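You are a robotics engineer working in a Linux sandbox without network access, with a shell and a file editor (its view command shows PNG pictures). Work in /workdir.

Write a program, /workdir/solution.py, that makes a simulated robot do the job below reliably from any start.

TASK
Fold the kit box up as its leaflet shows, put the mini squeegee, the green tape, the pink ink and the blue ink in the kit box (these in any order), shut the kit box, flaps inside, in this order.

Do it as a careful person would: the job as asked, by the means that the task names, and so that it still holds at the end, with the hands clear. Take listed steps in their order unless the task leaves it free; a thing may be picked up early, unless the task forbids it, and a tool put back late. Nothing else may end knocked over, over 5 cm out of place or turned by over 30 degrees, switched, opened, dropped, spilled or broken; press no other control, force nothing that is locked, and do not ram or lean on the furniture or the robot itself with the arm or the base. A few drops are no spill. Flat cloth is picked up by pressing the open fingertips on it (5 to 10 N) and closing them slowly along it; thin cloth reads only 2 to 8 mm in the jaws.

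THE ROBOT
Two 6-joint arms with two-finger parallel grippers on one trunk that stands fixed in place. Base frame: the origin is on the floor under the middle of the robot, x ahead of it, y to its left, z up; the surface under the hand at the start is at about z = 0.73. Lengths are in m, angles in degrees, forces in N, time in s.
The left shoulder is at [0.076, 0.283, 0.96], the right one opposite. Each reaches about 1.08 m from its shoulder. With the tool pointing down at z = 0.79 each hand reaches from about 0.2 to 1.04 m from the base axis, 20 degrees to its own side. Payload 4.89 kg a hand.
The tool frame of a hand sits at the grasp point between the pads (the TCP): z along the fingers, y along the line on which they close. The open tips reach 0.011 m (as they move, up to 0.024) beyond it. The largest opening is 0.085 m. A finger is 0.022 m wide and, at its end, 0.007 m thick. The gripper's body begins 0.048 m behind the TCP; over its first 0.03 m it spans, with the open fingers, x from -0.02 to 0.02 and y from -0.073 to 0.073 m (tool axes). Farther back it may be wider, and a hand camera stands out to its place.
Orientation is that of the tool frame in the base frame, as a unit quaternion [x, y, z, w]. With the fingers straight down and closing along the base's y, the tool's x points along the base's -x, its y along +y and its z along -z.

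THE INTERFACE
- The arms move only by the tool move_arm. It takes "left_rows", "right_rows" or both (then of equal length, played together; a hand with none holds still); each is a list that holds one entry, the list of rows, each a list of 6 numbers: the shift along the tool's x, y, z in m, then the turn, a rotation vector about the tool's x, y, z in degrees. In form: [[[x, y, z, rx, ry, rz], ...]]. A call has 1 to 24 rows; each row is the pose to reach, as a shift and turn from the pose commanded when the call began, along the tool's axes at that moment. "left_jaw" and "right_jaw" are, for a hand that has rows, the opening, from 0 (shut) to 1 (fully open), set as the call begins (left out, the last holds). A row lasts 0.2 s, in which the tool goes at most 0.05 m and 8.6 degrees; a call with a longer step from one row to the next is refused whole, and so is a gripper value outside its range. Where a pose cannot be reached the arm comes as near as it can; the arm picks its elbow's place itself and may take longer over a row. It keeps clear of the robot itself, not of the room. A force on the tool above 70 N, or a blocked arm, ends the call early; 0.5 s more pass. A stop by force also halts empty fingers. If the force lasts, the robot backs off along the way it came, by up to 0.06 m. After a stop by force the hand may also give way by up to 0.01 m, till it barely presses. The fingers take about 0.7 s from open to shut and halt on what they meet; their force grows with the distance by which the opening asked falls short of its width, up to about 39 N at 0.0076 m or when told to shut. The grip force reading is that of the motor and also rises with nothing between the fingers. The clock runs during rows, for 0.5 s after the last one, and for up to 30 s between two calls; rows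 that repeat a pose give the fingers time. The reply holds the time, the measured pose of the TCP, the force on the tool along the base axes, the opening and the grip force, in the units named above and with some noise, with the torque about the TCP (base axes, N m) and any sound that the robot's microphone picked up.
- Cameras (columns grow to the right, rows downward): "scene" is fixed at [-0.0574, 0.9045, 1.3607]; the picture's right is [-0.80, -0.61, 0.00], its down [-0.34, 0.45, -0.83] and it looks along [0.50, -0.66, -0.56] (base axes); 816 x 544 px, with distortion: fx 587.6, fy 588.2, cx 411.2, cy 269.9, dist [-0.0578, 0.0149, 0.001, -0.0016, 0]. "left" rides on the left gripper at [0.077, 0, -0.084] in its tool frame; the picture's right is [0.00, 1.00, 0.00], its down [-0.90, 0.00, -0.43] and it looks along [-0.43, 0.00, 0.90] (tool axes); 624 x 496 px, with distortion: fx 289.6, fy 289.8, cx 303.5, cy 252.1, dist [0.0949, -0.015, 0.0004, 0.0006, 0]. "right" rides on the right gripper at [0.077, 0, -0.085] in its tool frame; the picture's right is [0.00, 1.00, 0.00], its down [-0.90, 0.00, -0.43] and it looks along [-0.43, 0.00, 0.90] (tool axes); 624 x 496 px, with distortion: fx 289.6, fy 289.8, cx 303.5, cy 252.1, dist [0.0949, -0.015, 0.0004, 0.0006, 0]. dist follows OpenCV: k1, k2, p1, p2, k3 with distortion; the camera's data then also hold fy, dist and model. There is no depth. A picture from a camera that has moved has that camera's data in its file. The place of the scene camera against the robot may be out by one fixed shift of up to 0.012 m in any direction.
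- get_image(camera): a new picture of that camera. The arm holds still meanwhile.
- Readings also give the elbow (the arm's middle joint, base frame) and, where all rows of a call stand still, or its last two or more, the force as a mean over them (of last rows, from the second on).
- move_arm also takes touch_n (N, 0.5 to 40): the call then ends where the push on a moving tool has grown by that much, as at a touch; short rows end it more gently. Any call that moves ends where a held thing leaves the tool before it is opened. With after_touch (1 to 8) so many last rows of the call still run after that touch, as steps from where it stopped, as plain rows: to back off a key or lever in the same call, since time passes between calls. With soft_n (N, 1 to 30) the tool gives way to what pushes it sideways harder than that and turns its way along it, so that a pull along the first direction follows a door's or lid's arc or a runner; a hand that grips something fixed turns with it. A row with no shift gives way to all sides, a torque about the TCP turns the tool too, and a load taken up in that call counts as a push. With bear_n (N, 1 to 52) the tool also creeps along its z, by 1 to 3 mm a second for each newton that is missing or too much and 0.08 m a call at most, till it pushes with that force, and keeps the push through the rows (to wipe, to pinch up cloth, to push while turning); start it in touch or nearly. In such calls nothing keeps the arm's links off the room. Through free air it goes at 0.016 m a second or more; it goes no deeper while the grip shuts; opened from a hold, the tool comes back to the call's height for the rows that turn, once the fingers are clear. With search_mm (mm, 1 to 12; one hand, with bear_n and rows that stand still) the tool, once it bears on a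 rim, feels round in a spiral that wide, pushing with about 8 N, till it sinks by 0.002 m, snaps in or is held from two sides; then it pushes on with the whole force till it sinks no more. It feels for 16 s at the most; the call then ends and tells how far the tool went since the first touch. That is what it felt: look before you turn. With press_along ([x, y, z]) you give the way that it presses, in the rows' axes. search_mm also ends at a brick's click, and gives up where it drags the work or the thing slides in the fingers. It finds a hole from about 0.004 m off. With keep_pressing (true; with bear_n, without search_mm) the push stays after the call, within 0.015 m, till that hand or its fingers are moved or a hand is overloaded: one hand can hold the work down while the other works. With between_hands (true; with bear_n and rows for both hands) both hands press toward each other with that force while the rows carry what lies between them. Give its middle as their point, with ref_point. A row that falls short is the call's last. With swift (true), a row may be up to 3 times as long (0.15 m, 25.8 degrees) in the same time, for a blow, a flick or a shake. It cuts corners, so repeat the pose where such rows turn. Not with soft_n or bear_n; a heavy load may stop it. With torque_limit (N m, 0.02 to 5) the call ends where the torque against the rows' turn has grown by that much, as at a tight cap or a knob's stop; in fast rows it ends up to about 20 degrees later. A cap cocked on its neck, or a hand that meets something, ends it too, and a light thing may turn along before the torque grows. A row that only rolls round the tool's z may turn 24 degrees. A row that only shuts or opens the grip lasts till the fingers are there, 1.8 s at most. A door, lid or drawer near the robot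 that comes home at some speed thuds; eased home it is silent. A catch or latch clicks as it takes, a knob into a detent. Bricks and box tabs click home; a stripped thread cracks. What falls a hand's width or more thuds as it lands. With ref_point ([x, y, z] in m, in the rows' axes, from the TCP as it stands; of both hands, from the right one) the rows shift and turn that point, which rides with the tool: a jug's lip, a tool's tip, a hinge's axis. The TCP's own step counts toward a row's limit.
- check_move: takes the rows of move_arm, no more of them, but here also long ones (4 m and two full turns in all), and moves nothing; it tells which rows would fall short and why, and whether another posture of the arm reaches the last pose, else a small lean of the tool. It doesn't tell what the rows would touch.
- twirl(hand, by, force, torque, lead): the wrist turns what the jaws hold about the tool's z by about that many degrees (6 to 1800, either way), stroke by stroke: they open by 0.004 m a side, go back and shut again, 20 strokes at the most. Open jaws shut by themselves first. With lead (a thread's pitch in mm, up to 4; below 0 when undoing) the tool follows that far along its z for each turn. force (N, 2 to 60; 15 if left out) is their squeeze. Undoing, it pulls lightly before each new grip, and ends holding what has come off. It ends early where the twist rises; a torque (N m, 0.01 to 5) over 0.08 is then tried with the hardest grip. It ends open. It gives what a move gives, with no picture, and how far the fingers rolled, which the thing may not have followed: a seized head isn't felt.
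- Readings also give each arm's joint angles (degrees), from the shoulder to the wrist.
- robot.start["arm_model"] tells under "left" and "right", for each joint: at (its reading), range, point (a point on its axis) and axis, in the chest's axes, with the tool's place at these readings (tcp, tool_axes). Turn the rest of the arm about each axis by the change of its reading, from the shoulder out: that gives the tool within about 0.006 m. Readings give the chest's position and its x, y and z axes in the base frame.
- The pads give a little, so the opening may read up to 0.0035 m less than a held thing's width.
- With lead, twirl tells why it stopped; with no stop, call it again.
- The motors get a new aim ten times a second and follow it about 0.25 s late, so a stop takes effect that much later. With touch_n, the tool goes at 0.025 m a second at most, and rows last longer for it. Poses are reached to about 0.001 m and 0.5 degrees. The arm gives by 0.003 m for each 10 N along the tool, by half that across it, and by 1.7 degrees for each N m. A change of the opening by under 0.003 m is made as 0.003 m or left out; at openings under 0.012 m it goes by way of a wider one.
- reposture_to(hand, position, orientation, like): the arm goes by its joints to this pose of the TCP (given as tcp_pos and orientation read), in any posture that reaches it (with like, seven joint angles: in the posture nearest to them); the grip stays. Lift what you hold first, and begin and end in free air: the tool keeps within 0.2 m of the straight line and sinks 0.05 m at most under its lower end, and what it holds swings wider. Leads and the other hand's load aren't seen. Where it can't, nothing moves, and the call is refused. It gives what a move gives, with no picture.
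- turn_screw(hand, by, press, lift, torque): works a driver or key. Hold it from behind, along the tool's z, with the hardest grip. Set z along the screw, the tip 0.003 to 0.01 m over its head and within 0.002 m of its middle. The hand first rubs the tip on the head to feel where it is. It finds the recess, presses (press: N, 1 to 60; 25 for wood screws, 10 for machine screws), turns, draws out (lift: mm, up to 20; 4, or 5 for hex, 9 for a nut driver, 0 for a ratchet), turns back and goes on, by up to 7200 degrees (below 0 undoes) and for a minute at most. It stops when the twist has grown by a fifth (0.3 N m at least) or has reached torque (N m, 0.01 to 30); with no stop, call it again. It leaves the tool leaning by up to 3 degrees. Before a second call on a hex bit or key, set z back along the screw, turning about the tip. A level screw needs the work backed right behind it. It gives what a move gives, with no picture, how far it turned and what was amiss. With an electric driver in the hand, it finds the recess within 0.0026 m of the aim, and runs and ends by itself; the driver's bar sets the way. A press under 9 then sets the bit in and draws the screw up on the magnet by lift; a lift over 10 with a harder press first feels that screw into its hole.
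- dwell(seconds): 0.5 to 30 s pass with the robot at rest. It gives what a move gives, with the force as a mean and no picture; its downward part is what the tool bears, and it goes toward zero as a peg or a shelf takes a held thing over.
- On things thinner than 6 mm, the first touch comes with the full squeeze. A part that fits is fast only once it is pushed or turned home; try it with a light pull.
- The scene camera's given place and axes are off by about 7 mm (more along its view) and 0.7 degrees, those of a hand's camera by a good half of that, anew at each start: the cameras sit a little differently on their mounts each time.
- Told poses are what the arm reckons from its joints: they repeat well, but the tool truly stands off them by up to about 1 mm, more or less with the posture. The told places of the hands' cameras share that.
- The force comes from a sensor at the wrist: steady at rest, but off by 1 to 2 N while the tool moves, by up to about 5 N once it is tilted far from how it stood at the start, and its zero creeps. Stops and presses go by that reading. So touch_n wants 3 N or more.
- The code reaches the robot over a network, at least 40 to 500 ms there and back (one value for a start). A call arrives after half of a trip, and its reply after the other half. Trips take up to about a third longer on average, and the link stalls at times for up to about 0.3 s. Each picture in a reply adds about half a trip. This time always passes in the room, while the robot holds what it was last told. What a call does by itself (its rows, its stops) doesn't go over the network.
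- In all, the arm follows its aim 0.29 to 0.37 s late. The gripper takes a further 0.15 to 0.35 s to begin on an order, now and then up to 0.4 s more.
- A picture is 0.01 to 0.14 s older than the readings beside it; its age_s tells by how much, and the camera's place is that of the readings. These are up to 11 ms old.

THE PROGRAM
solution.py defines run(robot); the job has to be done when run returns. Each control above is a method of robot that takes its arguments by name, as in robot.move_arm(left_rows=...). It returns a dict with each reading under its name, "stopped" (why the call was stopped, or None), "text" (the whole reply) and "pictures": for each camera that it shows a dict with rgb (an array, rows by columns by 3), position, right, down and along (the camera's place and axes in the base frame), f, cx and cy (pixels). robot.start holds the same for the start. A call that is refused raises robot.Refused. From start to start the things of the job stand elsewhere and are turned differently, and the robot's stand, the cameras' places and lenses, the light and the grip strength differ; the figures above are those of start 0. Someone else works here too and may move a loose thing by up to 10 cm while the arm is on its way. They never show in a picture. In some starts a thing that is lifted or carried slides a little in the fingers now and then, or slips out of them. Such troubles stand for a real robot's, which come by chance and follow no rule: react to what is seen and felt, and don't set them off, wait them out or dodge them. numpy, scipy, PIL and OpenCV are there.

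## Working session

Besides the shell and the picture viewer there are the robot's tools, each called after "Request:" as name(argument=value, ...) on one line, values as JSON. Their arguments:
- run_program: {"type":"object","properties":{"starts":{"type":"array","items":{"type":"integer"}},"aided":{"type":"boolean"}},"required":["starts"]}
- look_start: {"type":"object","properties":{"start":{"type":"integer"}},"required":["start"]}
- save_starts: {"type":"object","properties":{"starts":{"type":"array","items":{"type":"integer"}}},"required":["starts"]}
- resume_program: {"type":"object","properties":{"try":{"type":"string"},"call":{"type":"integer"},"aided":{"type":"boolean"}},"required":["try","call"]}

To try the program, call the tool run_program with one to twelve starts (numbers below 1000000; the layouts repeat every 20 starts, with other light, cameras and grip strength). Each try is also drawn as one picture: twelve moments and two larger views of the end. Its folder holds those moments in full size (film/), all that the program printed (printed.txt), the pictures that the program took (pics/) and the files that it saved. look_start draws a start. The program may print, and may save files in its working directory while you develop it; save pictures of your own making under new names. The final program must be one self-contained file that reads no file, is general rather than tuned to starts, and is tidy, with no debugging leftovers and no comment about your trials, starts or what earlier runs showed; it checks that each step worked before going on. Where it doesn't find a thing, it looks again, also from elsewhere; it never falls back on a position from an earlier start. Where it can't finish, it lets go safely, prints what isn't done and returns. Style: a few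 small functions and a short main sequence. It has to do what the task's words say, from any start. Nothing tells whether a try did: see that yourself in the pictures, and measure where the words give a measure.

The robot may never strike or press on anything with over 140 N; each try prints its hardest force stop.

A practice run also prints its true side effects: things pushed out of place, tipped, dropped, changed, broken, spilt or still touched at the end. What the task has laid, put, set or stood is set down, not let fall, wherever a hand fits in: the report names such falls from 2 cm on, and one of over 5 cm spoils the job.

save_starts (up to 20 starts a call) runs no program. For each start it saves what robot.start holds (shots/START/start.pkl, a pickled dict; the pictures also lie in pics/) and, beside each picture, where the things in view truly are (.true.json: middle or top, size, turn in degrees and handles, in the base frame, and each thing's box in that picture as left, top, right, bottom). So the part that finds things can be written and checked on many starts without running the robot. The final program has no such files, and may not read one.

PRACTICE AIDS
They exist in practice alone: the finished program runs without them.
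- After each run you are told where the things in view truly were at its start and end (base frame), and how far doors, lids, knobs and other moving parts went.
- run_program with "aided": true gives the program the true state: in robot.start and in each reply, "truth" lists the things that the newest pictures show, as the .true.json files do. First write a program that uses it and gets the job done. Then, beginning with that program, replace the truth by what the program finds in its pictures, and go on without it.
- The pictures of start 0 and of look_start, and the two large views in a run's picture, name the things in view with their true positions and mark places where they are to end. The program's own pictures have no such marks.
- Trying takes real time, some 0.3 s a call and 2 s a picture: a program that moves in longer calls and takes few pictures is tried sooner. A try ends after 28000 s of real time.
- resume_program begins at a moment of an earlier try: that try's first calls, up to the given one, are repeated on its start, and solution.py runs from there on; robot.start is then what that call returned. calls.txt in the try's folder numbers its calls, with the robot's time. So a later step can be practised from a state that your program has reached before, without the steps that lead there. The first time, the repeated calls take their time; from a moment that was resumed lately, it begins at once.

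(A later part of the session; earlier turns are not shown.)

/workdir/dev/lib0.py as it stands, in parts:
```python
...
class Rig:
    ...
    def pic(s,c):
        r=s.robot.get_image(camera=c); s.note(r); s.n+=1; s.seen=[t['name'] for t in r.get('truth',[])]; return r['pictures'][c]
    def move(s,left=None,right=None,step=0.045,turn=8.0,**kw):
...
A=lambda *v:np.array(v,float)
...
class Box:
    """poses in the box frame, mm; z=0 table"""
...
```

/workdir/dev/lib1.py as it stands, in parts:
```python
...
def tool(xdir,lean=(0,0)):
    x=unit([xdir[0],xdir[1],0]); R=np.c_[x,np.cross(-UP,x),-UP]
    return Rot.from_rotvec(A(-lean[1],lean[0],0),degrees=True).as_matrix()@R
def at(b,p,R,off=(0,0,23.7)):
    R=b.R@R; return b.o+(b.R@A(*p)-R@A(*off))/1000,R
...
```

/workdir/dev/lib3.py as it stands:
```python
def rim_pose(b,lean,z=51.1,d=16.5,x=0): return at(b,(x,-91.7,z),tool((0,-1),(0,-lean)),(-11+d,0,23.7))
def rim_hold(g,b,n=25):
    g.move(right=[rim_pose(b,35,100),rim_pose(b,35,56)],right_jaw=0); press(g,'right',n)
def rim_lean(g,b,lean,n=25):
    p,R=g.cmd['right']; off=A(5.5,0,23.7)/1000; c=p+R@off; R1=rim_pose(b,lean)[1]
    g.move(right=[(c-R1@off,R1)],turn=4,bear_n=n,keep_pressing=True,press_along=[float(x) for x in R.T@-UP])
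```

Request:
run_program(starts=[17], aided=true)

```text
start 17: the program ran to its end; ended at 42 s after 26 calls; force stops 0; side effects: kit lid is still touched; picture: runs/039_start17/film.png
truly, at the start (base frame, m): kit box middle [0.396, 0.226, 0.731], turned 6.0 degrees; mini squeegee middle [0.502, -0.05, 0.739], turned 83.0 degrees; kit box inside top [0.396, 0.227, 0.733], turned 6.0 degrees; green tape middle [0.429, -0.248, 0.739], turned -126.0 degrees; pink ink middle [0.359, -0.149, 0.744], turned -160.0 degrees; blue ink middle [0.338, -0.252, 0.744], turned 141.0 degrees; box leaflet middle [0.704, 0.163, 0.863], turned -98.0 degrees; letter i block middle [0.505, -0.35, 0.742], turned -110.0 degrees; kit box right front ear middle [0.519, 0.121, 0.731], turned to -0.0 degrees (shut 90.0, open 0.0); type leaflet middle [0.714, -0.61, 0.863], turned -90.0 degrees; kit box right side middle [0.506, 0.238, 0.731], turned to 0.0 degrees (shut 90.0, open 0.0); kit box front wall middle [0.409, 0.111, 0.731], turned to -0.0 degrees (shut 90.0, open 0.0); kit box wall top middle [0.412, 0.083, 0.731], turned to -0.0 degrees (shut 90.0, open 0.0); kit box inner wall middle [0.415, 0.057, 0.731], turned to 0.0 degrees (shut 90.0, open 0.0); letter p block middle [0.395, -0.355, 0.742], turned -78.0 degrees; kit box right back ear middle [0.493, 0.353, 0.731], turned to 0.0 degrees (shut 90.0, open 0.0)
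truly, at the end (base frame, m): kit box middle [0.379, 0.205, 0.732], turned 7.0 degrees; mini squeegee middle [0.502, -0.05, 0.739], turned 83.0 degrees; green tape middle [0.429, -0.248, 0.739], turned -126.0 degrees; pink ink middle [0.359, -0.149, 0.744], turned -160.0 degrees; kit box lid middle [0.353, 0.43, 0.731], turned to 0.0 degrees (shut 90.0, open 0.0); kit box right lid wing middle [0.453, 0.445, 0.731], turned to 0.2 degrees (shut 90.0, open 0.0); kit box lid flap middle [0.341, 0.535, 0.731], turned to 0.2 degrees (shut 90.0, open 0.0); kit box left lid wing middle [0.253, 0.422, 0.731], turned to 0.1 degrees (shut 90.0, open 0.0); kit box back wall middle [0.366, 0.32, 0.731], turned to -0.0 degrees (shut 90.0, open 0.0); kit box right back ear middle [0.476, 0.332, 0.732], turned to 0.4 degrees (shut 90.0, open 0.0); kit box left back ear middle [0.256, 0.307, 0.732], turned to 0.3 degrees (shut 90.0, open 0.0); kit box left side middle [0.269, 0.193, 0.732], turned to 0.4 degrees (shut 90.0, open 0.0); kit box left front ear middle [0.283, 0.076, 0.732], turned to 0.0 degrees (shut 90.0, open 0.0); kit box front wall middle [0.392, 0.09, 0.732], turned to 0.1 degrees (shut 90.0, open 0.0); kit box right side middle [0.489, 0.218, 0.732], turned to 0.3 degrees (shut 90.0, open 0.0); kit box wall top middle [0.395, 0.063, 0.732], turned to -0.0 degrees (shut 90.0, open 0.0)
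truly, parts that move: kit box right front ear turns from 90 (shut) to 0 (open) degrees: -0 at the start, -0 to 0.3 on the way, 0.2 at the end; kit box right side turns from 90 (shut) to 0 (open) degrees: 0 at the start, 0 to 0.3 on the way, 0.3 at the end; kit box front wall turns from 90 (shut) to 0 (open) degrees: -0 at the start, -0 to 0.2 on the way, 0.1 at the end; kit box wall top turns from 90 (shut) to 0 (open) degrees: -0 at the start, -0 to -0 on the way, -0 at the end; kit box inner wall turns from 90 (shut) to 0 (open) degrees: 0 at the start, 0 to 0 on the way, -0 at the end; kit box right back ear turns from 90 (shut) to 0 (open) degrees: 0 at the start, 0 to 0.4 on the way, 0.4 at the end; kit box right lid wing turns from 90 (shut) to 0 (open) degrees: 0 at the start, 0 to 0.2 on the way, 0.2 at the end; kit box lid flap turns from 90 (shut) to 0 (open) degrees: 0 at the start, 0 to 0.2 on the way, 0.2 at the end
6 [420.2 279.3 743.7] [ 0.2 -4.1  5.2] [0.409, 0.254, 0.731] 4.0
15 [363.  242.3 742. ] [ 5.9  1.8 15.3] [0.362, 0.227, 0.731] 9.0
   ! 12 ['stopped in row 5 (right hand): the held thing left the tool; the commanded pose is now the measured one']
10 [382.6 206.9 744.8] [ 2.3 -2.6  3.8] [0.379, 0.205, 0.731] 7.0
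[0.379, 0.205, 0.731] 7.0
[-48.9, 14.8, 0.0, 143.9, 134.7, 70.6, -143.1]
near wing right hand would fall short: row 1, 2 (row 1: the arm would meet the other arm; short by 0.158 m and 12.0 degrees; no clear posture reaches the last pose from here; it does with the tool turned by [0.0, 14.0, 5.0] degrees about the base axes)
far wing every row is in reach
near side every row is in reach
near bear right hand would fall short: row 1, 2 (row 1: the arm would meet the other arm; short by 0.074 m and 8.0 degrees; another posture of the arm reaches the last pose)
   ! 19 ['right hand out of reach, approached as far as the arm can: row 4 (row 4: the arm would meet the other arm; short by 0.019 m and 2.0 degrees)']
[-103.6   72.   134.9] [58.7, 32.2, 0.0, 91.9, 136.8, 82.0, 58.0]
   ! 21 ['right hand out of reach, approached as far as the arm can: row 1 (row 1: the arm would meet the other arm; short by 0.034 m and 0.0 degrees)']
[-103.8   72.7  137.1] [58.7, 32.1, 0.0, 91.7, 136.5, 82.0, 58.1]
```

```bash
cd /workdir; cat dev/lib0.py dev/lib1.py dev/lib2.py dev/lib3.py - > solution.py <<'EOF'
import re
def run(robot):
    g=Rig(robot); g.pic('scene'); b=Box(g); b.R=np.eye(3)
    def chk(h,ps):
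        p0,R0=g.cmd[h]
        r=robot.check_move(**{h+'_rows':[[[float(x) for x in np.r_[R0.T@(p-p0),Rot.from_matrix(R0.T@R).as_rotvec(degrees=True)]] for p,R in ps]]})
        return 'every row' in r['text'],r['text']
    def least(y,z,cam,lean):
        R=tool((cam,0),(0,-lean)); Rm=tool((0,-1),(0,-lean)); lo,hi=170,400; t=''
        for _ in range(5):
            x=(lo+hi)/2
            ok,tx=chk('right',[at(b,(450,y-100,200),Rm),at(b,(x,y,z),R)])
            if ok: hi=x
            else: lo=x; t=tx
        m=re.search(r'row \d+: ([^;]*);',t)
        return f"{hi:.0f}({m.group(1)[-9:] if m else ''})"
    b.o=A(0,0,0.73)
    g.move(right=[at(b,(450,-100,200),tool((0,-1),(0,-20)))])
    for yh,ys in ((190,(175,)),(240,(222,)),(280,(262,)),(320,(302,))):
        g.move(left=[at(b,(390,yh,150),tool((0,1),(0,30))),at(b,(390,yh,8),tool((0,1),(0,30)))],left_jaw=0.5)
        for y in ys:
            print(yh,y,g.r['left_joint angles'][0],[(cam,lean,z,least(y,z,cam,lean)) for cam in(-1,1) for lean in (20,30) for z in (0,70)])
EOF
```

```text
(no output)
```

Request:
run_program(starts=[2], aided=true)

```text
start 2: the program ran to its end; ended at 60 s after 166 calls; force stops 0; side effects: none; picture: runs/040_start2/film.png
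truly, at the start (base frame, m): kit box middle [0.511, 0.113, 0.731], turned -7.0 degrees; mini squeegee middle [0.566, -0.229, 0.739], turned -43.0 degrees; kit box inside top [0.511, 0.114, 0.733], turned -7.0 degrees; green tape middle [0.467, -0.24, 0.739], turned -103.0 degrees; pink ink middle [0.553, -0.32, 0.744], turned -2.0 degrees; letter i block middle [0.605, -0.45, 0.742], turned -110.0 degrees; letter p block middle [0.495, -0.455, 0.742], turned -78.0 degrees; kit box right side middle [0.62, 0.099, 0.731], turned to 0.0 degrees (shut 90.0, open 0.0); kit box back wall middle [0.525, 0.227, 0.731], turned to -0.0 degrees (shut 90.0, open 0.0); kit box right back ear middle [0.635, 0.213, 0.731], turned to 0.0 degrees (shut 90.0, open 0.0); kit box front wall middle [0.496, -0.002, 0.731], turned to -0.0 degrees (shut 90.0, open 0.0); kit box left side middle [0.401, 0.126, 0.731], turned to 0.0 degrees (shut 90.0, open 0.0); kit box right front ear middle [0.606, -0.018, 0.731], turned to -0.0 degrees (shut 90.0, open 0.0); kit box wall top middle [0.493, -0.029, 0.731], turned to -0.0 degrees (shut 90.0, open 0.0); kit box left back ear middle [0.415, 0.241, 0.731], turned to 0.0 degrees (shut 90.0, open 0.0); kit box inner wall middle [0.49, -0.056, 0.731], turned to 0.0 degrees (shut 90.0, open 0.0)
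truly, at the end (base frame, m): kit box middle [0.511, 0.113, 0.731], turned -7.0 degrees; mini squeegee middle [0.566, -0.229, 0.739], turned -43.0 degrees; kit box inside top [0.511, 0.114, 0.733], turned -7.0 degrees; green tape middle [0.467, -0.24, 0.739], turned -103.0 degrees; pink ink middle [0.553, -0.32, 0.744], turned -2.0 degrees; blue ink middle [0.384, -0.219, 0.744], turned -11.0 degrees; kit box left lid wing middle [0.439, 0.353, 0.731], turned to 0.0 degrees (shut 90.0, open 0.0); kit box left back ear middle [0.415, 0.241, 0.731], turned to 0.0 degrees (shut 90.0, open 0.0); kit box lid middle [0.539, 0.337, 0.731], turned to 0.0 degrees (shut 90.0, open 0.0); kit box back wall middle [0.525, 0.227, 0.731], turned to -0.0 degrees (shut 90.0, open 0.0); kit box lid flap middle [0.552, 0.442, 0.731], turned to 0.0 degrees (shut 90.0, open 0.0); kit box left side middle [0.401, 0.126, 0.731], turned to 0.0 degrees (shut 90.0, open 0.0); kit box inner wall middle [0.49, -0.056, 0.731], turned to 0.0 degrees (shut 90.0, open 0.0); kit box wall top middle [0.493, -0.029, 0.731], turned to -0.0 degrees (shut 90.0, open 0.0); kit box front wall middle [0.496, -0.002, 0.731], turned to -0.0 degrees (shut 90.0, open 0.0); kit box right lid wing middle [0.639, 0.328, 0.731], turned to 0.0 degrees (shut 90.0, open 0.0)
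truly, parts that move: kit box right side turns from 90 (shut) to 0 (open) degrees: 0 at the start, 0 to 0 on the way, 0 at the end; kit box back wall turns from 90 (shut) to 0 (open) degrees: -0 at the start, -0 to -0 on the way, -0 at the end; kit box right back ear turns from 90 (shut) to 0 (open) degrees: 0 at the start, 0 to 0 on the way, 0 at the end; kit box front wall turns from 90 (shut) to 0 (open) degrees: -0 at the start, -0 to -0 on the way, -0 at the end; kit box left side turns from 90 (shut) to 0 (open) degrees: 0 at the start, 0 to 0 on the way, 0 at the end; kit box right front ear turns from 90 (shut) to 0 (open) degrees: -0 at the start, -0 to -0 on the way, -0 at the end; kit box wall top turns from 90 (shut) to 0 (open) degrees: -0 at the start, -0 to -0 on the way, -0 at the end; kit box left back ear turns from 90 (shut) to 0 (open) degrees: 0 at the start, 0 to 0 on the way, 0 at the end
190 175 -6.6 [(-1, 20, 0, "184(ot's body)"), (-1, 20, 70, '177()'), (-1, 30, 0, "184(ot's body)"), (-1, 30, 70, '177()'), (1, 20, 0, "184(ot's body)"), (1, 20, 70, '177()'), (1, 30, 0, "184(ot's body)"), (1, 30, 70, '177()')]
240 222 -15.7 [(-1, 20, 0, "184(ot's body)"), (-1, 20, 70, '177()'), (-1, 30, 0, "184(ot's body)"), (-1, 30, 70, '177()'), (1, 20, 0, "184(ot's body)"), (1, 20, 70, '177()'), (1, 30, 0, "184(ot's body)"), (1, 30, 70, '177()')]
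280 262 -22.7 [(-1, 20, 0, "184(ot's body)"), (-1, 20, 70, '249(other arm)'), (-1, 30, 0, "184(ot's body)"), (-1, 30, 70, '206(other arm)'), (1, 20, 0, "184(ot's body)"), (1, 20, 70, '220(other arm)'), (1, 30, 0, "184(ot's body)"), (1, 30, 70, '199(other arm)')]
320 302 -29.4 [(-1, 20, 0, '228(other arm)'), (-1, 20, 70, '299(other arm)'), (-1, 30, 0, "184(ot's body)"), (-1, 30, 70, '278(other arm)'), (1, 20, 0, '220(other arm)'), (1, 20, 70, '256(other arm)'), (1, 30, 0, "184(ot's body)"), (1, 30, 70, '242(other arm)')]
```

```bash
cd /workdir; python3 -c "
import cv2
t=[cv2.resize(cv2.imread(f'shots/{s}/pics/000_{\"left\" if s%2 else \"right\"}.png'),(312,248),interpolation=cv2.INTER_AREA) for s in range(20)]
cv2.imwrite('/tmp/v.png',cv2.vconcat([cv2.hconcat(t[i:i+5]) for i in range(0,20,5)]))"
```

```text
(no output)
```

View /tmp/v.png

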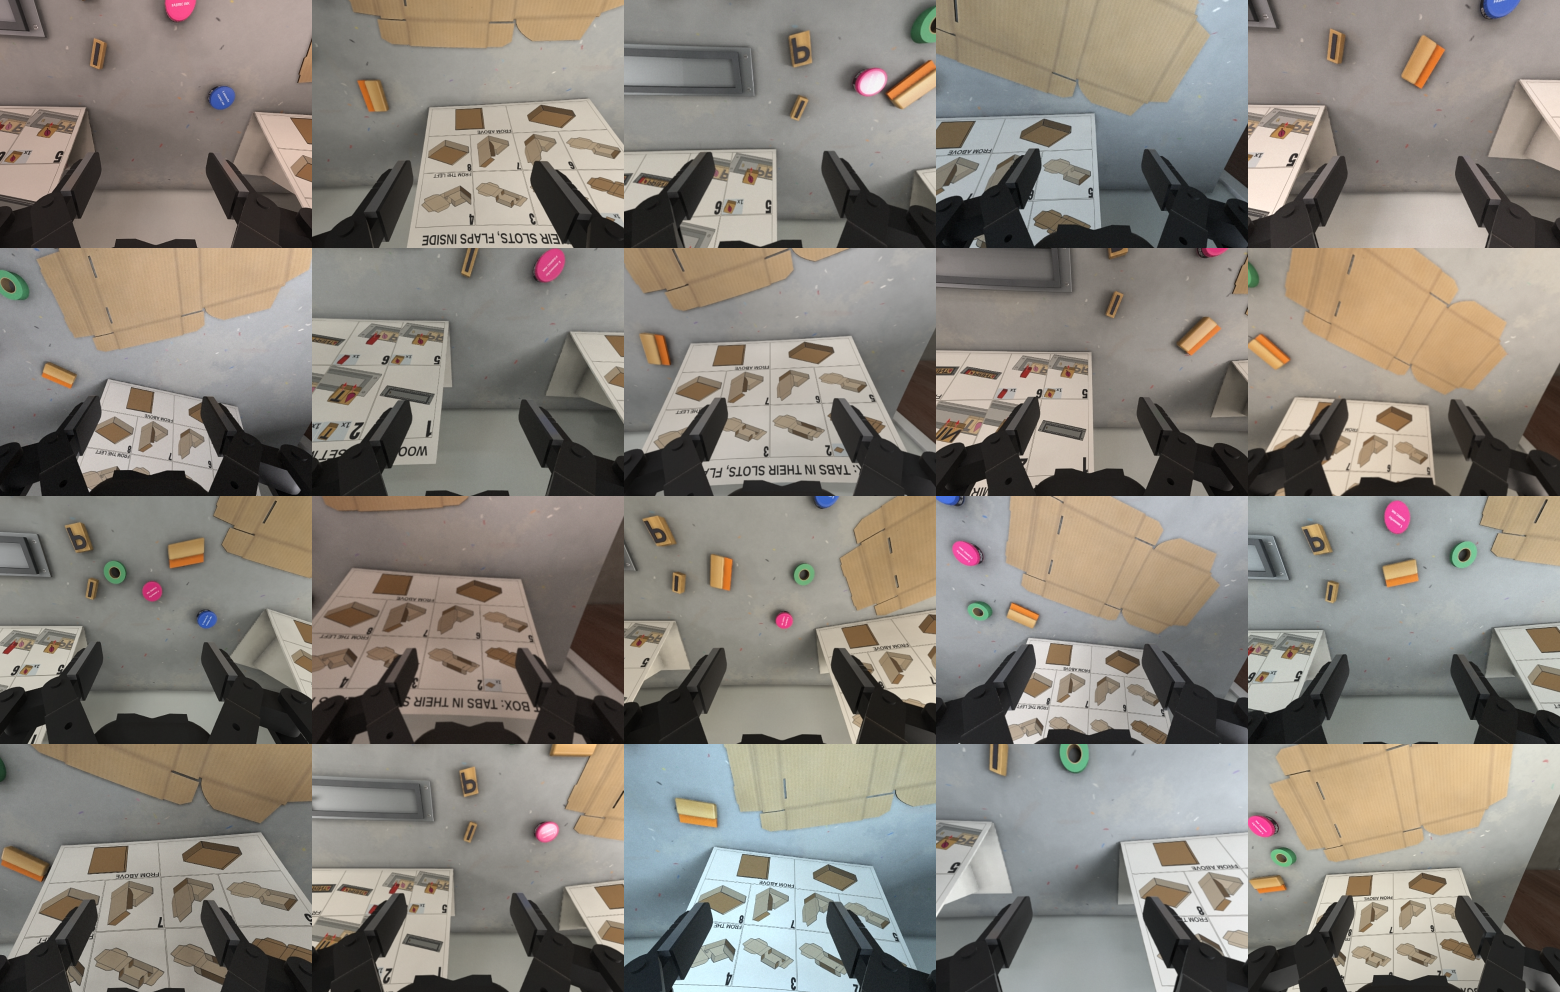

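```bash
cd /workdir; sed -n '/^def run/,$p' runs/023_start16/solution.py; head -40 runs/023_start16/printed.txt | cut -c1-170; cat runs/031_start16/printed.txt | cut -c1-150 | head -30; cat runs/030_start16/printed.txt | cut -c1-200
```

```text
def run(robot):
    g=Rig(robot); b=Box(g)
    g.move(left=[b.tip(0,60,220)],right=[b.tip(100,-200,200)],left_jaw=0.5,right_jaw=0)
    g.pic('scene')
    hold(g,b,'left',0,10,(0,30),45,xdir=(0,1))
    R=tool((-1,0),(0,-20))
    for s in (1,-1):
        P=fold_flat(g,b,'right',(s*86.5,-5),(s,0),48.5,R,150,dbg=False,r2=38)
        g.move(right=[P(-10,38),P(20,45),P(20,100)]); b.show('off')
        g.move(right=[at(b,(s*100,-130,110),R)]+([at(b,(-100,-130,110),R)] if s==1 else []))
    g.pic('scene'); g.pic('left')
    for sx in (-1,1): ear2(g,b,'right',sx,-1,tool((-1,0),(0,-10)))
    g.pic('scene'); b.show('ears')
    front_pre(g,b)
    g.pic('scene'); g.pic('right'); b.show('end')
#10 held [67.2 -4.5 27.3] F [ 4.1 -2.9  6.7] box -0,1,1 y0 t0| RS141 RFE-14 RBE-14
#11 off box -0,1,1 y0 t0| RS82
#18 held [-66.3  -4.6  26.3] F [-5.3 -1.2  6.6] box 3,0,1 y0 t0| LS141 RS82 LFE-13 LBE-13
#19 off box 3,0,1 y0 t0| LS82 RS82
#24 etop [-62.2 -58.6  12. ] F [ 1.1 -1.  -0.4] box 3,0,1 y0 t0| LS78 RS82 LFE161
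#27 etop [ 61.5 -58.6  12.5] F [-1.  -0.9  0. ] box 3,0,1 y0 t0| LS77 RS79 LFE94 RFE153
#29 ears box 3,0,1 y0 t0| LS77 RS77 LFE94 RFE89
#32 l1 [  -0.2 -187.4   36. ] F [ -1.  -13.3   7.7] box 3,1,1 y0 t0| LS77 RS77 LFE94 RFE89 WT15 IW33
#33 held [   0.6 -122.3   19.8] F [ 0.6 -2.4  1.2] box 3,1,1 y0 t0| LS77 RS77 LFE94 RFE89 FW1 WT11 IW145
#34 off [   0.1 -174.5   69.7] F [ 0.5  0.3 -0.2] box 3,1,1 y0 t0| LS77 RS77 LFE94 RFE89 WT3 IW84
#37 held [   0.  -102.9   35.1] F [-0.7 -3.2  0.8] box 4,2,1 y0 t0| LS77 RS77 LFE96 RFE92 FW90 WT2 IW82
#38 off [   0.2 -163.1  110.6] F [ 0.2  0.3 -0.6] box 4,2,1 y0 t0| LS77 RS77 LFE94 RFE89 FW50 WT2 IW82
#41 end box 4,2,1 y0 t0| LS77 RS77 LFE94 RFE89 FW50 WT2 IW82
#6 etop [-59.9  59.   12.3] F [ 0.6 -0.2  0.5] box -0,1,2 y1 t0| LS90 RS90 LFE90 RFE90 LBE157 FW90 WT90 IW90
#9 etop [60.  59.2 11.8] F [-0.7  0.1  0.5] box 0,0,2 y0 t0| LS89 RS89 LFE90 RFE90 LBE91 RBE159 FW90 WT90 IW90
#19 edge [133.  233.9   3.5] F [24.4 -1.   0.5] box -1,1,2 y0 t0| LS89 RS89 LFE90 RFE90 LBE91 RBE92 FW89 WT88 IW91 RW3
#20 lift1 [124.9 233.8  25.1] F [18.   0.9  5.5] box -1,1,2 y0 t0| LS89 RS89 LFE90 RFE90 LBE91 RBE92 FW89 WT88 IW91 RW36
#22 lift2 [111.4 232.7  27.6] F [7.  0.9 2.7] box -1,1,2 y0 t0| LS89 RS89 LFE90 RFE90 LBE91 RBE92 FW89 WT88 IW91 RW65
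#23 over [ 63.3 232.4  15.1] F [ 2.6 -0.3  3.8] box -1,1,2 y0 t0| LS89 RS89 LFE90 RFE90 LBE91 RBE92 FW89 WT88 IW91 RW159
#23 held [ 63.2 232.4  14.8] F [2.2 0.  3.2] box -1,1,2 y0 t0| LS89 RS89 LFE90 RFE90 LBE91 RBE92 FW89 WT88 IW91 RW160
#24 off box -1,1,2 y0 t0| LS89 RS89 LFE90 RFE90 LBE91 RBE92 FW89 WT88 IW91 RW94
#27 edge [-130.4  232.4    1.9] F [-19.2   4.1   5.2] box 1,1,2 y0 t0| LS89 RS89 LFE90 RFE90 LBE91 RBE92 FW89 WT88 IW91 RW94
#28 lift1 [-123.9  232.5   21.1] F [-18.3   3.1   3.2] box 3,1,2 y0 t0| LS89 RS89 LFE90 RFE90 LBE91 RBE92 FW89 WT88 IW91 LW28 RW94
#30 lift2 [-110.6  231.9   26.9] F [-7.6  0.   3.7] box 4,2,2 y0 t0| LS89 RS89 LFE90 RFE90 LBE91 RBE92 FW89 WT88 IW91 LW58 RW94
#31 over [-61.8 232.4  15.2] F [ 0.3 -1.1  5.4] box 4,2,2 y0 t0| LS89 RS89 LFE90 RFE90 LBE91 RBE92 FW89 WT88 IW91 LW157 RW94
#31 held [-61.8 232.5  15. ] F [ 0.5 -0.9  4.6] box 4,2,2 y0 t0| LS89 RS89 LFE90 RFE90 LBE91 RBE92 FW89 WT88 IW91 LW157 RW94
#32 off box 4,2,2 y0 t0| LS89 RS89 LFE90 RFE90 LBE91 RBE92 FW89 WT88 IW91 LW92 RW94
#35 end box 4,2,2 y0 t0| LS89 RS89 LFE90 RFE90 LBE91 RBE92 FW89 WT88 IW91 LW92 RW94
2 0 F[-1.  -0.4 44.2] w10.0 3.9 FW90.5 WT57.9 IW120.5 tab -84.5,3.8
3 shut F[-1.4 -0.3 44.3] w9.2 20.3 FW90.5 WT58.9 IW120.5 tab -85.3,3.7
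   ! 4 ['stopped in row 2 (left hand): the held thing left the tool; the commanded pose is now the measured one']
5 up F[ 0.1 -0.8  0.1] w9.2 20.3 FW90.5 WT59.2 IW120.2 tab -85.3,3.6
6 above F[ 0.6 -0.7 -0.4] w9.2 20.3 FW90.5 WT59.4 IW120.0 tab -85.3,3.6
7 z52 F[-1.1 -0.2  7.9] w9.2 20.6 FW90.5 WT59.6 IW119.9 tab -85.4,3.6
8 z46 F[-4.2  0.3 22.8] w9.2 21.0 FW90.5 WT60.1 IW119.4 tab -85.4,3.5
9 z42 F[-5.2 -0.9 31.2] w9.2 19.9 FW90.5 WT60.6 IW118.9 tab -85.3,3.5
10 z38 F[-6.9 -0.1 41.5] w9.2 20.8 FW90.5 WT61.5 IW118.0 tab -85.3,3.4
   ! 11 ['heard: click, click']
11 z34 F[-7.1  3.5 47.7] w9.2 20.2 FW90.2 WT80.9 IW99.6 tab -85.4,1.3
12 z30 F[-8.3  2.7 56.6] w9.6 21.1 FW90.3 WT86.2 IW94.4 tab -85.4,0.6
13 w11 F[-7.   0.7 54.6] w10.4 0.1 FW90.0 WT92.1 IW88.5 tab -85.4,-0.0
14 w0 F[-6.5  2.4 54.7] w9.6 24.0 FW90.1 WT92.1 IW88.5 tab -85.4,-0.1
15 w11 F[-5.6  0.4 54.2] w10.4 0.0 FW90.0 WT92.1 IW88.4 tab -85.3,-0.0
16 w0 F[-5.3  2.2 54.3] w9.6 23.3 FW90.1 WT92.2 IW88.4 tab -85.4,-0.1
17 off F[ 0.7 -0.9 -0.8] w9.6 23.6 FW89.5 WT92.1 IW88.5 tab -85.4,0.0
18 o F[ 0.8 -1.  -0.7] w59.6 0.1 FW89.4 WT90.5 IW88.7 tab -84.2,0.2
```

```bash
mkdir -p /workdir/dev/src; cd /workdir/dev/src; cat > a_base.py <<'EOF'
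"""Fold the kit box, put the four things in and shut it.

Lengths are in mm and angles in degrees. The box frame has its origin on the table under
the middle of the box floor, y toward the lid and z up.
"""
import re

import cv2
import numpy as np
from scipy.optimize import least_squares
from scipy.spatial.transform import Rotation

HANDS = ('left', 'right')
UP = np.array([0., 0., 1.])
TIP = 23.7                      # how far the shut fingertips reach beyond the TCP
HALF = 11.                      # half the width of a finger
CARD = 3.                       # thickness of the card
SIDE_X, END_Y = 86.5, 91.7      # creases round the box floor
RIM = 51.1                      # height of the rolled front wall
FRONT_SPOT = (385., 160.)       # where both arms have room to fold the walls
LID_SPOT = (395., 20.)          # where both arms have room to work on the lid


class Failed(Exception):
    """A step did not work."""


# ---------------------------------------------------------------- geometry

def vec(*values):
    return np.array(values, float)


def sin(angle):
    return np.sin(np.radians(angle))


def cos(angle):
    return np.cos(np.radians(angle))


def turned(axis, angle):
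    return Rotation.from_rotvec(np.multiply(axis, angle), degrees=True).as_matrix()


def tool(heading, lean_x=0., lean_y=0.):
    """Fingers down and the camera toward heading, then the wrist leant toward +x and +y."""
    upright = turned(UP, heading) @ np.diag([1., -1., -1.])
    return turned(vec(-lean_y, lean_x, 0), 1.) @ upright


def finger_reach(opening):
    """How far the fingertips reach beyond the TCP at this opening."""
    return np.interp(opening, [0, 21, 42, 64, 85], [TIP, 24, 22, 18, 11])


class Frame:
    """A place and a turn on the table."""

    def __init__(self, x, y, z, yaw=0.):
        self.origin, self.yaw, self.axes = vec(x, y, z), yaw, turned(UP, yaw)

    def to_base(self, points):
        return np.asarray(points, float) @ self.axes.T + self.origin

    def to_local(self, points):
        return (np.asarray(points, float) - self.origin) @ self.axes

    def pose(self, point, axes, spot=(0, 0, TIP)):
        """The TCP pose that puts a spot of the hand (tool axes) at a point of this frame."""
        return self.to_base(point - axes @ np.asarray(spot, float)), self.axes @ axes


# ---------------------------------------------------------------- the arms

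def split(start, poses, counts):
    """The poses in between, with the given number of steps for each leg."""
    steps = []
    for (p0, r0), (p1, r1), count in zip([start] + poses, poses, counts):
        twist = Rotation.from_matrix(r0.T @ r1).as_rotvec(degrees=True)
        steps += [(p0 + (p1 - p0) * k / count, r0 @ turned(twist, k / count))
                  for k in range(1, count + 1)]
    return steps


def gap(one, other):
    """Distance and angle between two poses."""
    return (np.linalg.norm(one[0] - other[0]),
            np.degrees(Rotation.from_matrix(one[1].T @ other[1]).magnitude()))


def row(start, pose):
    shift = start[1].T @ (pose[0] - start[0]) / 1000
    twist = Rotation.from_matrix(start[1].T @ pose[1]).as_rotvec(degrees=True)
    return [float(value) for value in (*shift, *twist)]


class Rig:
    """The robot, moved by poses in the base frame."""

    def __init__(self, robot):
        self.robot, self.reading, self.clicks = robot, robot.start, 0
        self.aim = {hand: self.pose(hand) for hand in HANDS}
        self.table = Frame(0, 0, 730)
        self.mount = {hand: np.zeros(6) for hand in HANDS}

    def pose(self, hand):
        return (1000 * vec(*self.reading[hand + '_tcp_pos']),
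                Rotation.from_quat(self.reading[hand + '_orientation']).as_matrix())

    def spot(self, hand, spot=(0, 0, TIP)):
        position, axes = self.pose(hand)
        return position + axes @ np.asarray(spot, float)

    def force(self, hand):
        return vec(*self.reading[hand + '_wrist_force'])

    def opening(self, hand):
        return 1000 * self.reading[hand + '_grip_width']

    def wait(self, seconds):
        self.reading = self.robot.dwell(seconds=seconds)

    def play(self, steps, options):
        """One call of the arms. Returns how many of the steps are done."""
        rows = {hand + '_rows': [[row(self.aim[hand], pose) for pose in poses]]
                for hand, poses in steps.items()}
        self.reading = self.robot.move_arm(**rows, **options)
        text = self.reading['text']
        self.clicks += sum(heard.count('click') for heard in re.findall('heard:.*', text))
        cut_short = self.reading['stopped'] or 'out of reach' in text
        for hand, poses in steps.items():
            self.aim[hand] = self.pose(hand) if cut_short else poses[-1]
            if 'bear_n' in options and not cut_short:
                position, axes = poses[-1]
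                self.aim[hand] = vec(*position[:2], self.pose(hand)[0][2]), axes
        if 'out of reach' in text:
            raise Failed('a hand cannot reach its place')
        stop = re.search(r'stopped in row (\d+)', text)
        return int(stop.group(1)) - 1 if stop else len(poses)

    def move_both(self, paths, step=45., turn=8., laden=False, **options):
        """Follow the paths. Returns whether a touch, or the loss of a load, ended them."""
        for _ in range(40):
            legs = [[gap(*leg) for leg in zip([self.aim[hand]] + poses, poses)]
                    for hand, poses in paths.items()]
            counts = np.ceil((np.array(legs) / (step, turn)).max(axis=(0, 2)) + 1e-6).astype(int)
            paths = {hand: split(self.aim[hand], poses, counts) for hand, poses in paths.items()}
            done = self.play({hand: poses[:24] for hand, poses in paths.items()}, options)
            why = self.reading['stopped']
            if why and 'left the tool' not in why:
                if 'touch_n' in options and 'limit' not in why:
                    return True
                raise Failed('a hand was stopped: ' + why)
            if why and laden:
                return True
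            if done >= counts.sum():
                return False
            paths = {hand: poses[done:] for hand, poses in paths.items()}
        raise Failed('a move keeps being stopped')

    def move(self, hand, poses, opening=None, **options):
        if opening is not None:
            options[hand + '_jaw'] = opening / 85
        return self.move_both({hand: list(poses)}, **options)

    def travel(self, hand, poses, opening=None):
        """A move that ends at rest in free air, where the aim is matched to the reading."""
        self.move(hand, list(poses) + [poses[-1]] * 2, opening)
        self.aim[hand] = self.pose(hand)

    def grip(self, hand, opening):
        self.move(hand, [self.aim[hand]] * 4, opening)

    def press(self, hand, force, poses=None, **options):
        """Bear straight down, and go on doing so until this hand moves again."""
        down = [float(value) for value in self.aim[hand][1].T @ -UP]
        self.move(hand, poses or [self.aim[hand]] * 3, bear_n=force, keep_pressing=True,
                  press_along=down, **options)

    def rise(self, hand, height, opening=None):
        """Go straight up until the fingertips are that high over the table."""
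        position, axes = self.aim[hand]
        lift = max(0., self.table.origin[2] + height - self.spot(hand)[2])
        self.travel(hand, [(position + lift * UP, axes)], opening)

EOF
cat > d_fold.py <<'EOF'
# ---------------------------------------------------------------- folding

def hold_down(rig, hand, box, y, lean):
    """Pin the card to the table with both fingertips, the wrist leaning out of the way."""
    axes, spot = tool(90, 0, lean), (HALF * np.sign(lean), 0, 22)
    rig.travel(hand, [box.pose((0, y, 110), axes, spot)], opening=42)
    rig.move(hand, [box.pose((0, y, 9), axes, spot)])
    rig.press(hand, 45)
    if abs(box.to_local(rig.spot(hand, spot))[2] - CARD) > 5:
        raise Failed('the card is not where it was to be held')


def edge_finger(box, crease, outward, axes):
    """Poses of the finger's leading edge, by distance out from a crease and by height."""
    crease, outward = vec(*crease, 0), vec(*outward, 0)
    spot = (-HALF * np.sign(axes[:, 0] @ outward), 0, TIP)
    lean = np.degrees(np.arcsin(abs(axes[2, 1])))
    corner = 3 * sin(lean) + 4 * (1 - cos(lean))
    return lambda out, up: box.pose(crease + out * outward + (up + corner) * UP, axes, spot)


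def pry_up(rig, hand, at, width, push, angle):
    """Push on the edge of a flat panel and carry it upward by friction."""
    rig.travel(hand, [at(width + 7, 90)], opening=0)
    rig.move(hand, [at(width + 7, 6), at(width + 7, -.5)])
    rig.move(hand, [at(width - push, -.5)] * 2, step=3)
    rig.move(hand, [at(width * cos(a) - push, (width - 3) * sin(a)) for a in range(4, angle + 1, 4)])


def fold_panel(rig, hand, at, width, angle):
    """Pry a flat panel up, get under it and hold it at an angle until the crease has set."""
    pry_up(rig, hand, at, width, 9, 32)
    rig.move(hand, [at(width + 5, 20), at(width + 5, 2)])
    rig.move(hand, [at((width - 5) * cos(a) - 2, max(2, (width - 2.5) * sin(a) - 8))
                    for a in range(10, 61, 5)])
    reach = .79 * width
    arc = [at(reach * cos(a) + 1.5 * sin(a), 1.5 + reach * sin(a) - 1.5 * cos(a))
           for a in (40, 55, *range(70, angle, 10), angle)]
    rig.move(hand, arc[2:])
    rig.wait(5)
    rig.move(hand, arc[-2::-1] + [at(reach, 100)])


def fold_side(rig, box, side):
    axes = tool(180, 0, -20)
    rig.travel('right', [box.pose((100 * side, -130, 110), axes)])
    fold_panel(rig, 'right', edge_finger(box, (SIDE_X * side, -5), (side, 0), axes), 48.5, 150)
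    rig.move('right', [box.pose((100 * side, -130, 110), axes)])


def fold_wing(rig, box, side):
    axes = tool(180, 0, -22)
    rig.travel('right', [box.pose((100 * side, 80, 100), axes)])
    fold_panel(rig, 'right', edge_finger(box, (82 * side, 215), (side, 0), axes), 40, 165)
    rig.move('right', [box.pose((100 * side, 80, 100), axes)])


def fold_flap(rig, box):
    """The flap is only bent square: left springy, it is what keeps the lid shut."""
    fold_panel(rig, 'left', edge_finger(box, (0, 312.5), (0, 1), tool(90)), 40, 100)


def fold_ear(rig, box, side, end, wall_angle):
    """Sweep an ear round its upright crease, well past square."""
    normal, flat = vec(side * sin(wall_angle), 0, 0), vec(0, end, 0)
    crease = vec(side * (SIDE_X + 12 * cos(wall_angle)), end * 88.2, 0)

    def at(angle, height=12, clear=11.5):
        along = flat * cos(angle) - normal * sin(angle)
        outside = normal * cos(angle) + flat * sin(angle)
        return box.pose(crease + 38 * along + clear * outside + height * UP, tool(180, 0, -10))

    rig.travel('right', [at(0, 92, 30)], opening=0)
    rig.move('right', [at(0, 12, 30)] + [at(a) for a in (*range(0, 155, 15), 155)])
    rig.wait(4)
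    rig.move('right', [at(145), at(135), at(135, 92)])


def crease_front(rig, box):
    """Crease the inner wall far over, then the front wall square."""
    axes = tool(270)
    at = edge_finger(box, (0, -143), (0, -1), axes)
    pry_up(rig, 'right', at, 50, 6, 44)
    rig.move('right', [at(*p) for p in ((20, 38), (12, 38), (5, 36), (-5, 33), (-15, 29),
                                        (-25, 23), (-32, 19))], step=6)
    rig.wait(4)
    rig.move('right', [at(0, 40), at(20, 70)])
    at = edge_finger(box, (0, -END_Y), (0, -1), axes)
    pry_up(rig, 'right', at, 56.4, 7, 44)
    rig.move('right', [at(20, 35), at(10, 35), at(0, 35)])
    rig.wait(4)
    rig.move('right', [at(40, 33), at(60, 110)])


def straddle(box, y, z, opening, lean=0.):
    """The right hand astride the front wall, by the place of its outer fingertip."""
    middle = (-30, y + opening / 2 * cos(lean), z + opening / 2 * sin(lean))
    return box.pose(middle, tool(180, 0, -lean), (0, 0, finger_reach(opening)))


def roll_front(rig, box):
    """One finger stands the front wall up while the other turns the inner wall over the ears."""
    rig.travel('right', [straddle(box, -200, 110, 85), straddle(box, -170, 80, 85, 40)], opening=85)
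    rig.move('right', [straddle(box, -140, 38, 85, 40)])
    rig.move('right', [straddle(box, -93, 42, 85, 40)], step=8)
    for opening in (74, 63, 52, 42, 32):
        rig.move('right', [straddle(box, -93, 42, opening, 40)], opening)
    for z, lean in ((42, 25), (40, 10), (36, 0), (28, 0), (20, 0), (12, 0)):
        rig.move('right', [straddle(box, -93, z, 32, lean)], step=4, turn=4)
    for opening in (24, 18, 13, 9):
        rig.move('right', [straddle(box, -93, 12, opening)] * 2, opening)
    rig.grip('right', 0)


def seat_tabs(rig, box):
    """While the right hand squeezes the roll, the left pushes its tabs down into their slots."""
    axes = tool(90, 22, 0)
    rig.rise('left', 110)
    rig.travel('left', [box.pose((62, 0, 100), axes), box.pose((62, -86, 70), axes)], opening=0)
    for z in range(52, 24, -3):
        rig.move('left', [box.pose((62, -86, z), axes)] * 2, step=4)
        if rig.force('left')[2] > 53:
            break
    for opening in (11, 0):
        rig.grip('right', opening)
    rig.move('left', [box.pose((62, -86, 75), axes), box.pose((62, 40, 120), axes)])


def slide_by_front(rig, box, goal):
    """Pull the box along by the front wall, which the right hand holds."""
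    position, axes = rig.aim['right']
    rig.move('right', [goal.pose(box.to_local(position), box.axes.T @ axes, (0, 0, 0))], step=15, turn=3)


# ---------------------------------------------------------------- the lid

def rim_pose(box, lean, z=RIM):
    """The right fingertip on top of the front wall, overhanging its inner face."""
    return box.pose((0, -END_Y, z), tool(270, 0, -lean), (5.5, 0, TIP))


def hold_rim(rig, box):
    rig.travel('right', [rim_pose(box, 35, 110)], opening=0)
    rig.move('right', [rim_pose(box, 35, RIM + 5)])
    rig.press('right', 25)


def rock_on_rim(rig, box, lean):
    spot, axes = vec(5.5, 0, TIP), rim_pose(box, lean)[1]
    position, now = rig.aim['right']
    rig.press('right', 25, [(position + (now - axes) @ spot, axes)], turn=4)


def lid_finger(box, y, z, lean=0.):
    return box.pose((0, y, z), tool(90, 0, lean), (-HALF, 0, TIP))


def behind_lid(box, angles):
    """The left finger against the far edge of the lid, as lid and back wall rise together."""
    return [lid_finger(box, END_Y + 222 * cos(a), 222 * sin(a) - 25) for a in angles]


def on_lid(box, angle, reach=120.):
    """The left finger on the outside of the lid; angle is 90 upright and 180 shut."""
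    return lid_finger(box, END_Y + reach * cos(angle) + 1.5 * sin(angle),
                      49.4 + reach * sin(angle) - 1.5 * cos(angle), np.clip((angle - 110) / 2, 0, 20))


def lift_lid(rig, box):
    """Take the far wing and lift the lid off the table, so that a finger gets behind it."""
    def at(angle, above=0.):
        along, across, up = (vec(0, cos(angle + a), sin(angle + a)) for a in (0, 90, 65))
        return box.pose(vec(82, END_Y, 1.5) + 151 * along + 12 * across + above * up, tool(90, 0, 25 - angle))

    rig.travel('left', [at(0, 80)], opening=42)
    rig.move('left', [at(0)])
    rig.grip('left', 0)
    rig.move('left', [at(a) for a in range(5, 56, 5)])
    rig.wait(3)
    rig.move('left', [at(a) for a in (45, 35, 28)])
    rig.grip('left', 42)
    rig.move('left', [at(28, 80), lid_finger(box, 300, 240), lid_finger(box, 360, 220)])


def raise_back_wall(rig, box):
    rig.travel('left', [lid_finger(box, 360, 40)], opening=0)
    rig.move('left', behind_lid(box, (15, 20, 25, 30, 35, 40, 50, 60, 70, 80, 90, 96)))
    rig.wait(4)
    rig.move('left', behind_lid(box, (80, 70, 60, 50, 40)) + [lid_finger(box, 340, 120)])


def shut_lid(rig, box):
    """The left finger brings the lid down; the right one holds the box and steers the flap in."""
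    rig.travel('left', [lid_finger(box, 340, 90)], opening=0)
    rig.move('left', behind_lid(box, (30, 40, 50, 60, 70, 80, 90, 96)))
    rig.move('left', [on_lid(box, 105, 149), on_lid(box, 112, 135)]
             + [on_lid(box, a) for a in (120, 130, 140, 150, 155)], step=15)
    rock_on_rim(rig, box, 22)
    rock_on_rim(rig, box, 12)
    rig.move('left', [on_lid(box, a) for a in (160, 164, 168, 171)], step=4)
    rock_on_rim(rig, box, 30)
    rig.move('left', [on_lid(box, a) for a in (175, 179.5)], step=4)
    rig.wait(3)
    rig.rise('left', 150)

EOF
cat > dev_aided.py <<'EOF'
# ================= dev overlay
np.set_printoptions(precision=1,suppress=True,linewidth=200)
SHORT={'left side':'LS','right side':'RS','left front ear':'LFE','right front ear':'RFE','left back ear':'LBE','right back ear':'RBE','front wall':'FW','wall top':'WT','inner wall':'IW','back wall':'BW','lid':'LID','left lid wing':'LW','right lid wing':'RW','lid flap':'FL'}
class Spy:
    def __init__(s,robot): s.r=robot; s.start=robot.start; s.T={}; s.n=0; s.Refused=robot.Refused; s.note(robot.start); s.fmax=0
    def note(s,r):
        for t in r.get('truth',[]): s.T[t['name']]=t
    def __getattr__(s,name):
        f=getattr(s.r,name)
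        def call(**k):
            r=f(**k); s.n+=1; s.note(r)
            if name=='move_arm':
                s.fmax=max(s.fmax,*[np.linalg.norm(r[h+'_wrist_force']) for h in HANDS if h+'_rows' in k and 'bear_n' not in k],0)
                ex=[l[:170] for l in r['text'].split('\n') if not l.startswith(('time_s','left_','right_','chest','left joints','right joints','stops so far')) and 'changed by as much' not in l and ('left the tool' not in l or VERBOSE)]
                if ex: print('   !',s.n,ex)
            return r
        return call
VERBOSE=False
def true_box(rig,cams=('right',)):
    for c in cams: rig.robot.get_image(camera=c)
    k=rig.robot.T['kit box']; return Frame(k['centre'][0]*1000,k['centre'][1]*1000,730,k['yaw'])
def show(rig,tag,only=None):
    T=rig.robot.T; k=T.get('kit box')
    an=' '.join(f"{v}{T['kit box '+n]['now']:.0f}" for n,v in SHORT.items() if 'kit box '+n in T and abs(T['kit box '+n]['now'])>1.5 and (only is None or v in only))
    print(f"#{rig.robot.n} {tag} Fmax{rig.robot.fmax:.0f}",k and f"[{k['centre'][0]*1000:.0f},{k['centre'][1]*1000:.0f},{k['yaw']:.0f}]",an); rig.robot.fmax=0
EOF
cat > /tmp/run.py <<'EOF'
def drag(rig,box,goal):
    pts={'left':(0,332),'right':(0,-170)}; ax={'left':tool(180,15,0),'right':tool(180)}
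    for h in HANDS:
        rig.travel(h,[box.pose((*pts[h],150),ax[h])],opening=0); rig.move(h,[box.pose((*pts[h],8),ax[h])])
    rig.move_both({h:[rig.aim[h]]*3 for h in HANDS},bear_n=10)
    print([ (box.to_local(rig.spot(h)),rig.force(h)) for h in HANDS])
    rig.move_both({h:[goal.pose((*pts[h],box.to_local(rig.spot(h))[2]),ax[h])] for h in HANDS},bear_n=10,step=25,turn=4)
    print([ (goal.to_local(rig.spot(h)),rig.force(h)) for h in HANDS])
    for h in HANDS: rig.rise(h,150)
def view(rig,box,y=-60):
    rig.travel('right',[box.pose((0,y,200),tool(180,10,-15))]); return true_box(rig)
def run(robot):
    rig=Rig(Spy(robot)); box=true_box(rig,('scene','left')); goal=Frame(*FRONT_SPOT,730)
    for i in range(4):
        drag(rig,box,goal); box=true_box(rig,('scene','right')); show(rig,'drag')
        if np.linalg.norm(box.origin-goal.origin)<8 and abs(box.yaw)<2.5: break
    hold_down(rig,'left',box,10,30); box=view(rig,box)
    for s in (1,-1): fold_side(rig,box,s); show(rig,'side')
    box=view(rig,box)
    for s in (-1,1): fold_ear(rig,box,s,-1,82); show(rig,'ear')
    box=view(rig,box); crease_front(rig,box); show(rig,'crease')
    box=view(rig,box); roll_front(rig,box); show(rig,'roll'); seat_tabs(rig,box); show(rig,'seat')
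    goal=Frame(*LID_SPOT,730); slide_by_front(rig,box,goal); box=true_box(rig,('left',)); show(rig,'slid')
    hold_down(rig,'left',box,235,30); rig.grip('right',30); rig.rise('right',110); box=view(rig,box,20); show(rig,'free')
    for s in (-1,1): fold_ear(rig,box,s,1,89); show(rig,'ear',('LBE','RBE'))
    box=view(rig,box,80)
    for s in (1,-1): fold_wing(rig,box,s); show(rig,'wing',('LW','RW'))
    box=view(rig,box,60)
    rig.rise('left',110); rig.travel('left',[lid_finger(box,360,110)])
    hold_down(rig,'right',box,170,-30); fold_flap(rig,box); rig.rise('right',110); box=view(rig,box,0); show(rig,'flap',('FL',))
    only=('BW','LID','LW','RW','FL')
    hold_rim(rig,box); lift_lid(rig,box); show(rig,'lift',only); raise_back_wall(rig,box); rig.rise('right',110); box=view(rig,box,-60); show(rig,'raised',only)
    hold_rim(rig,box); shut_lid(rig,box); rig.rise('right',110); box=view(rig,box,-100); show(rig,'shut')
EOF
cat a_base.py d_fold.py dev_aided.py /tmp/run.py > /workdir/solution.py; python3 -c "import ast;ast.parse(open('/workdir/solution.py').read())"
```

```text
(no output)
```

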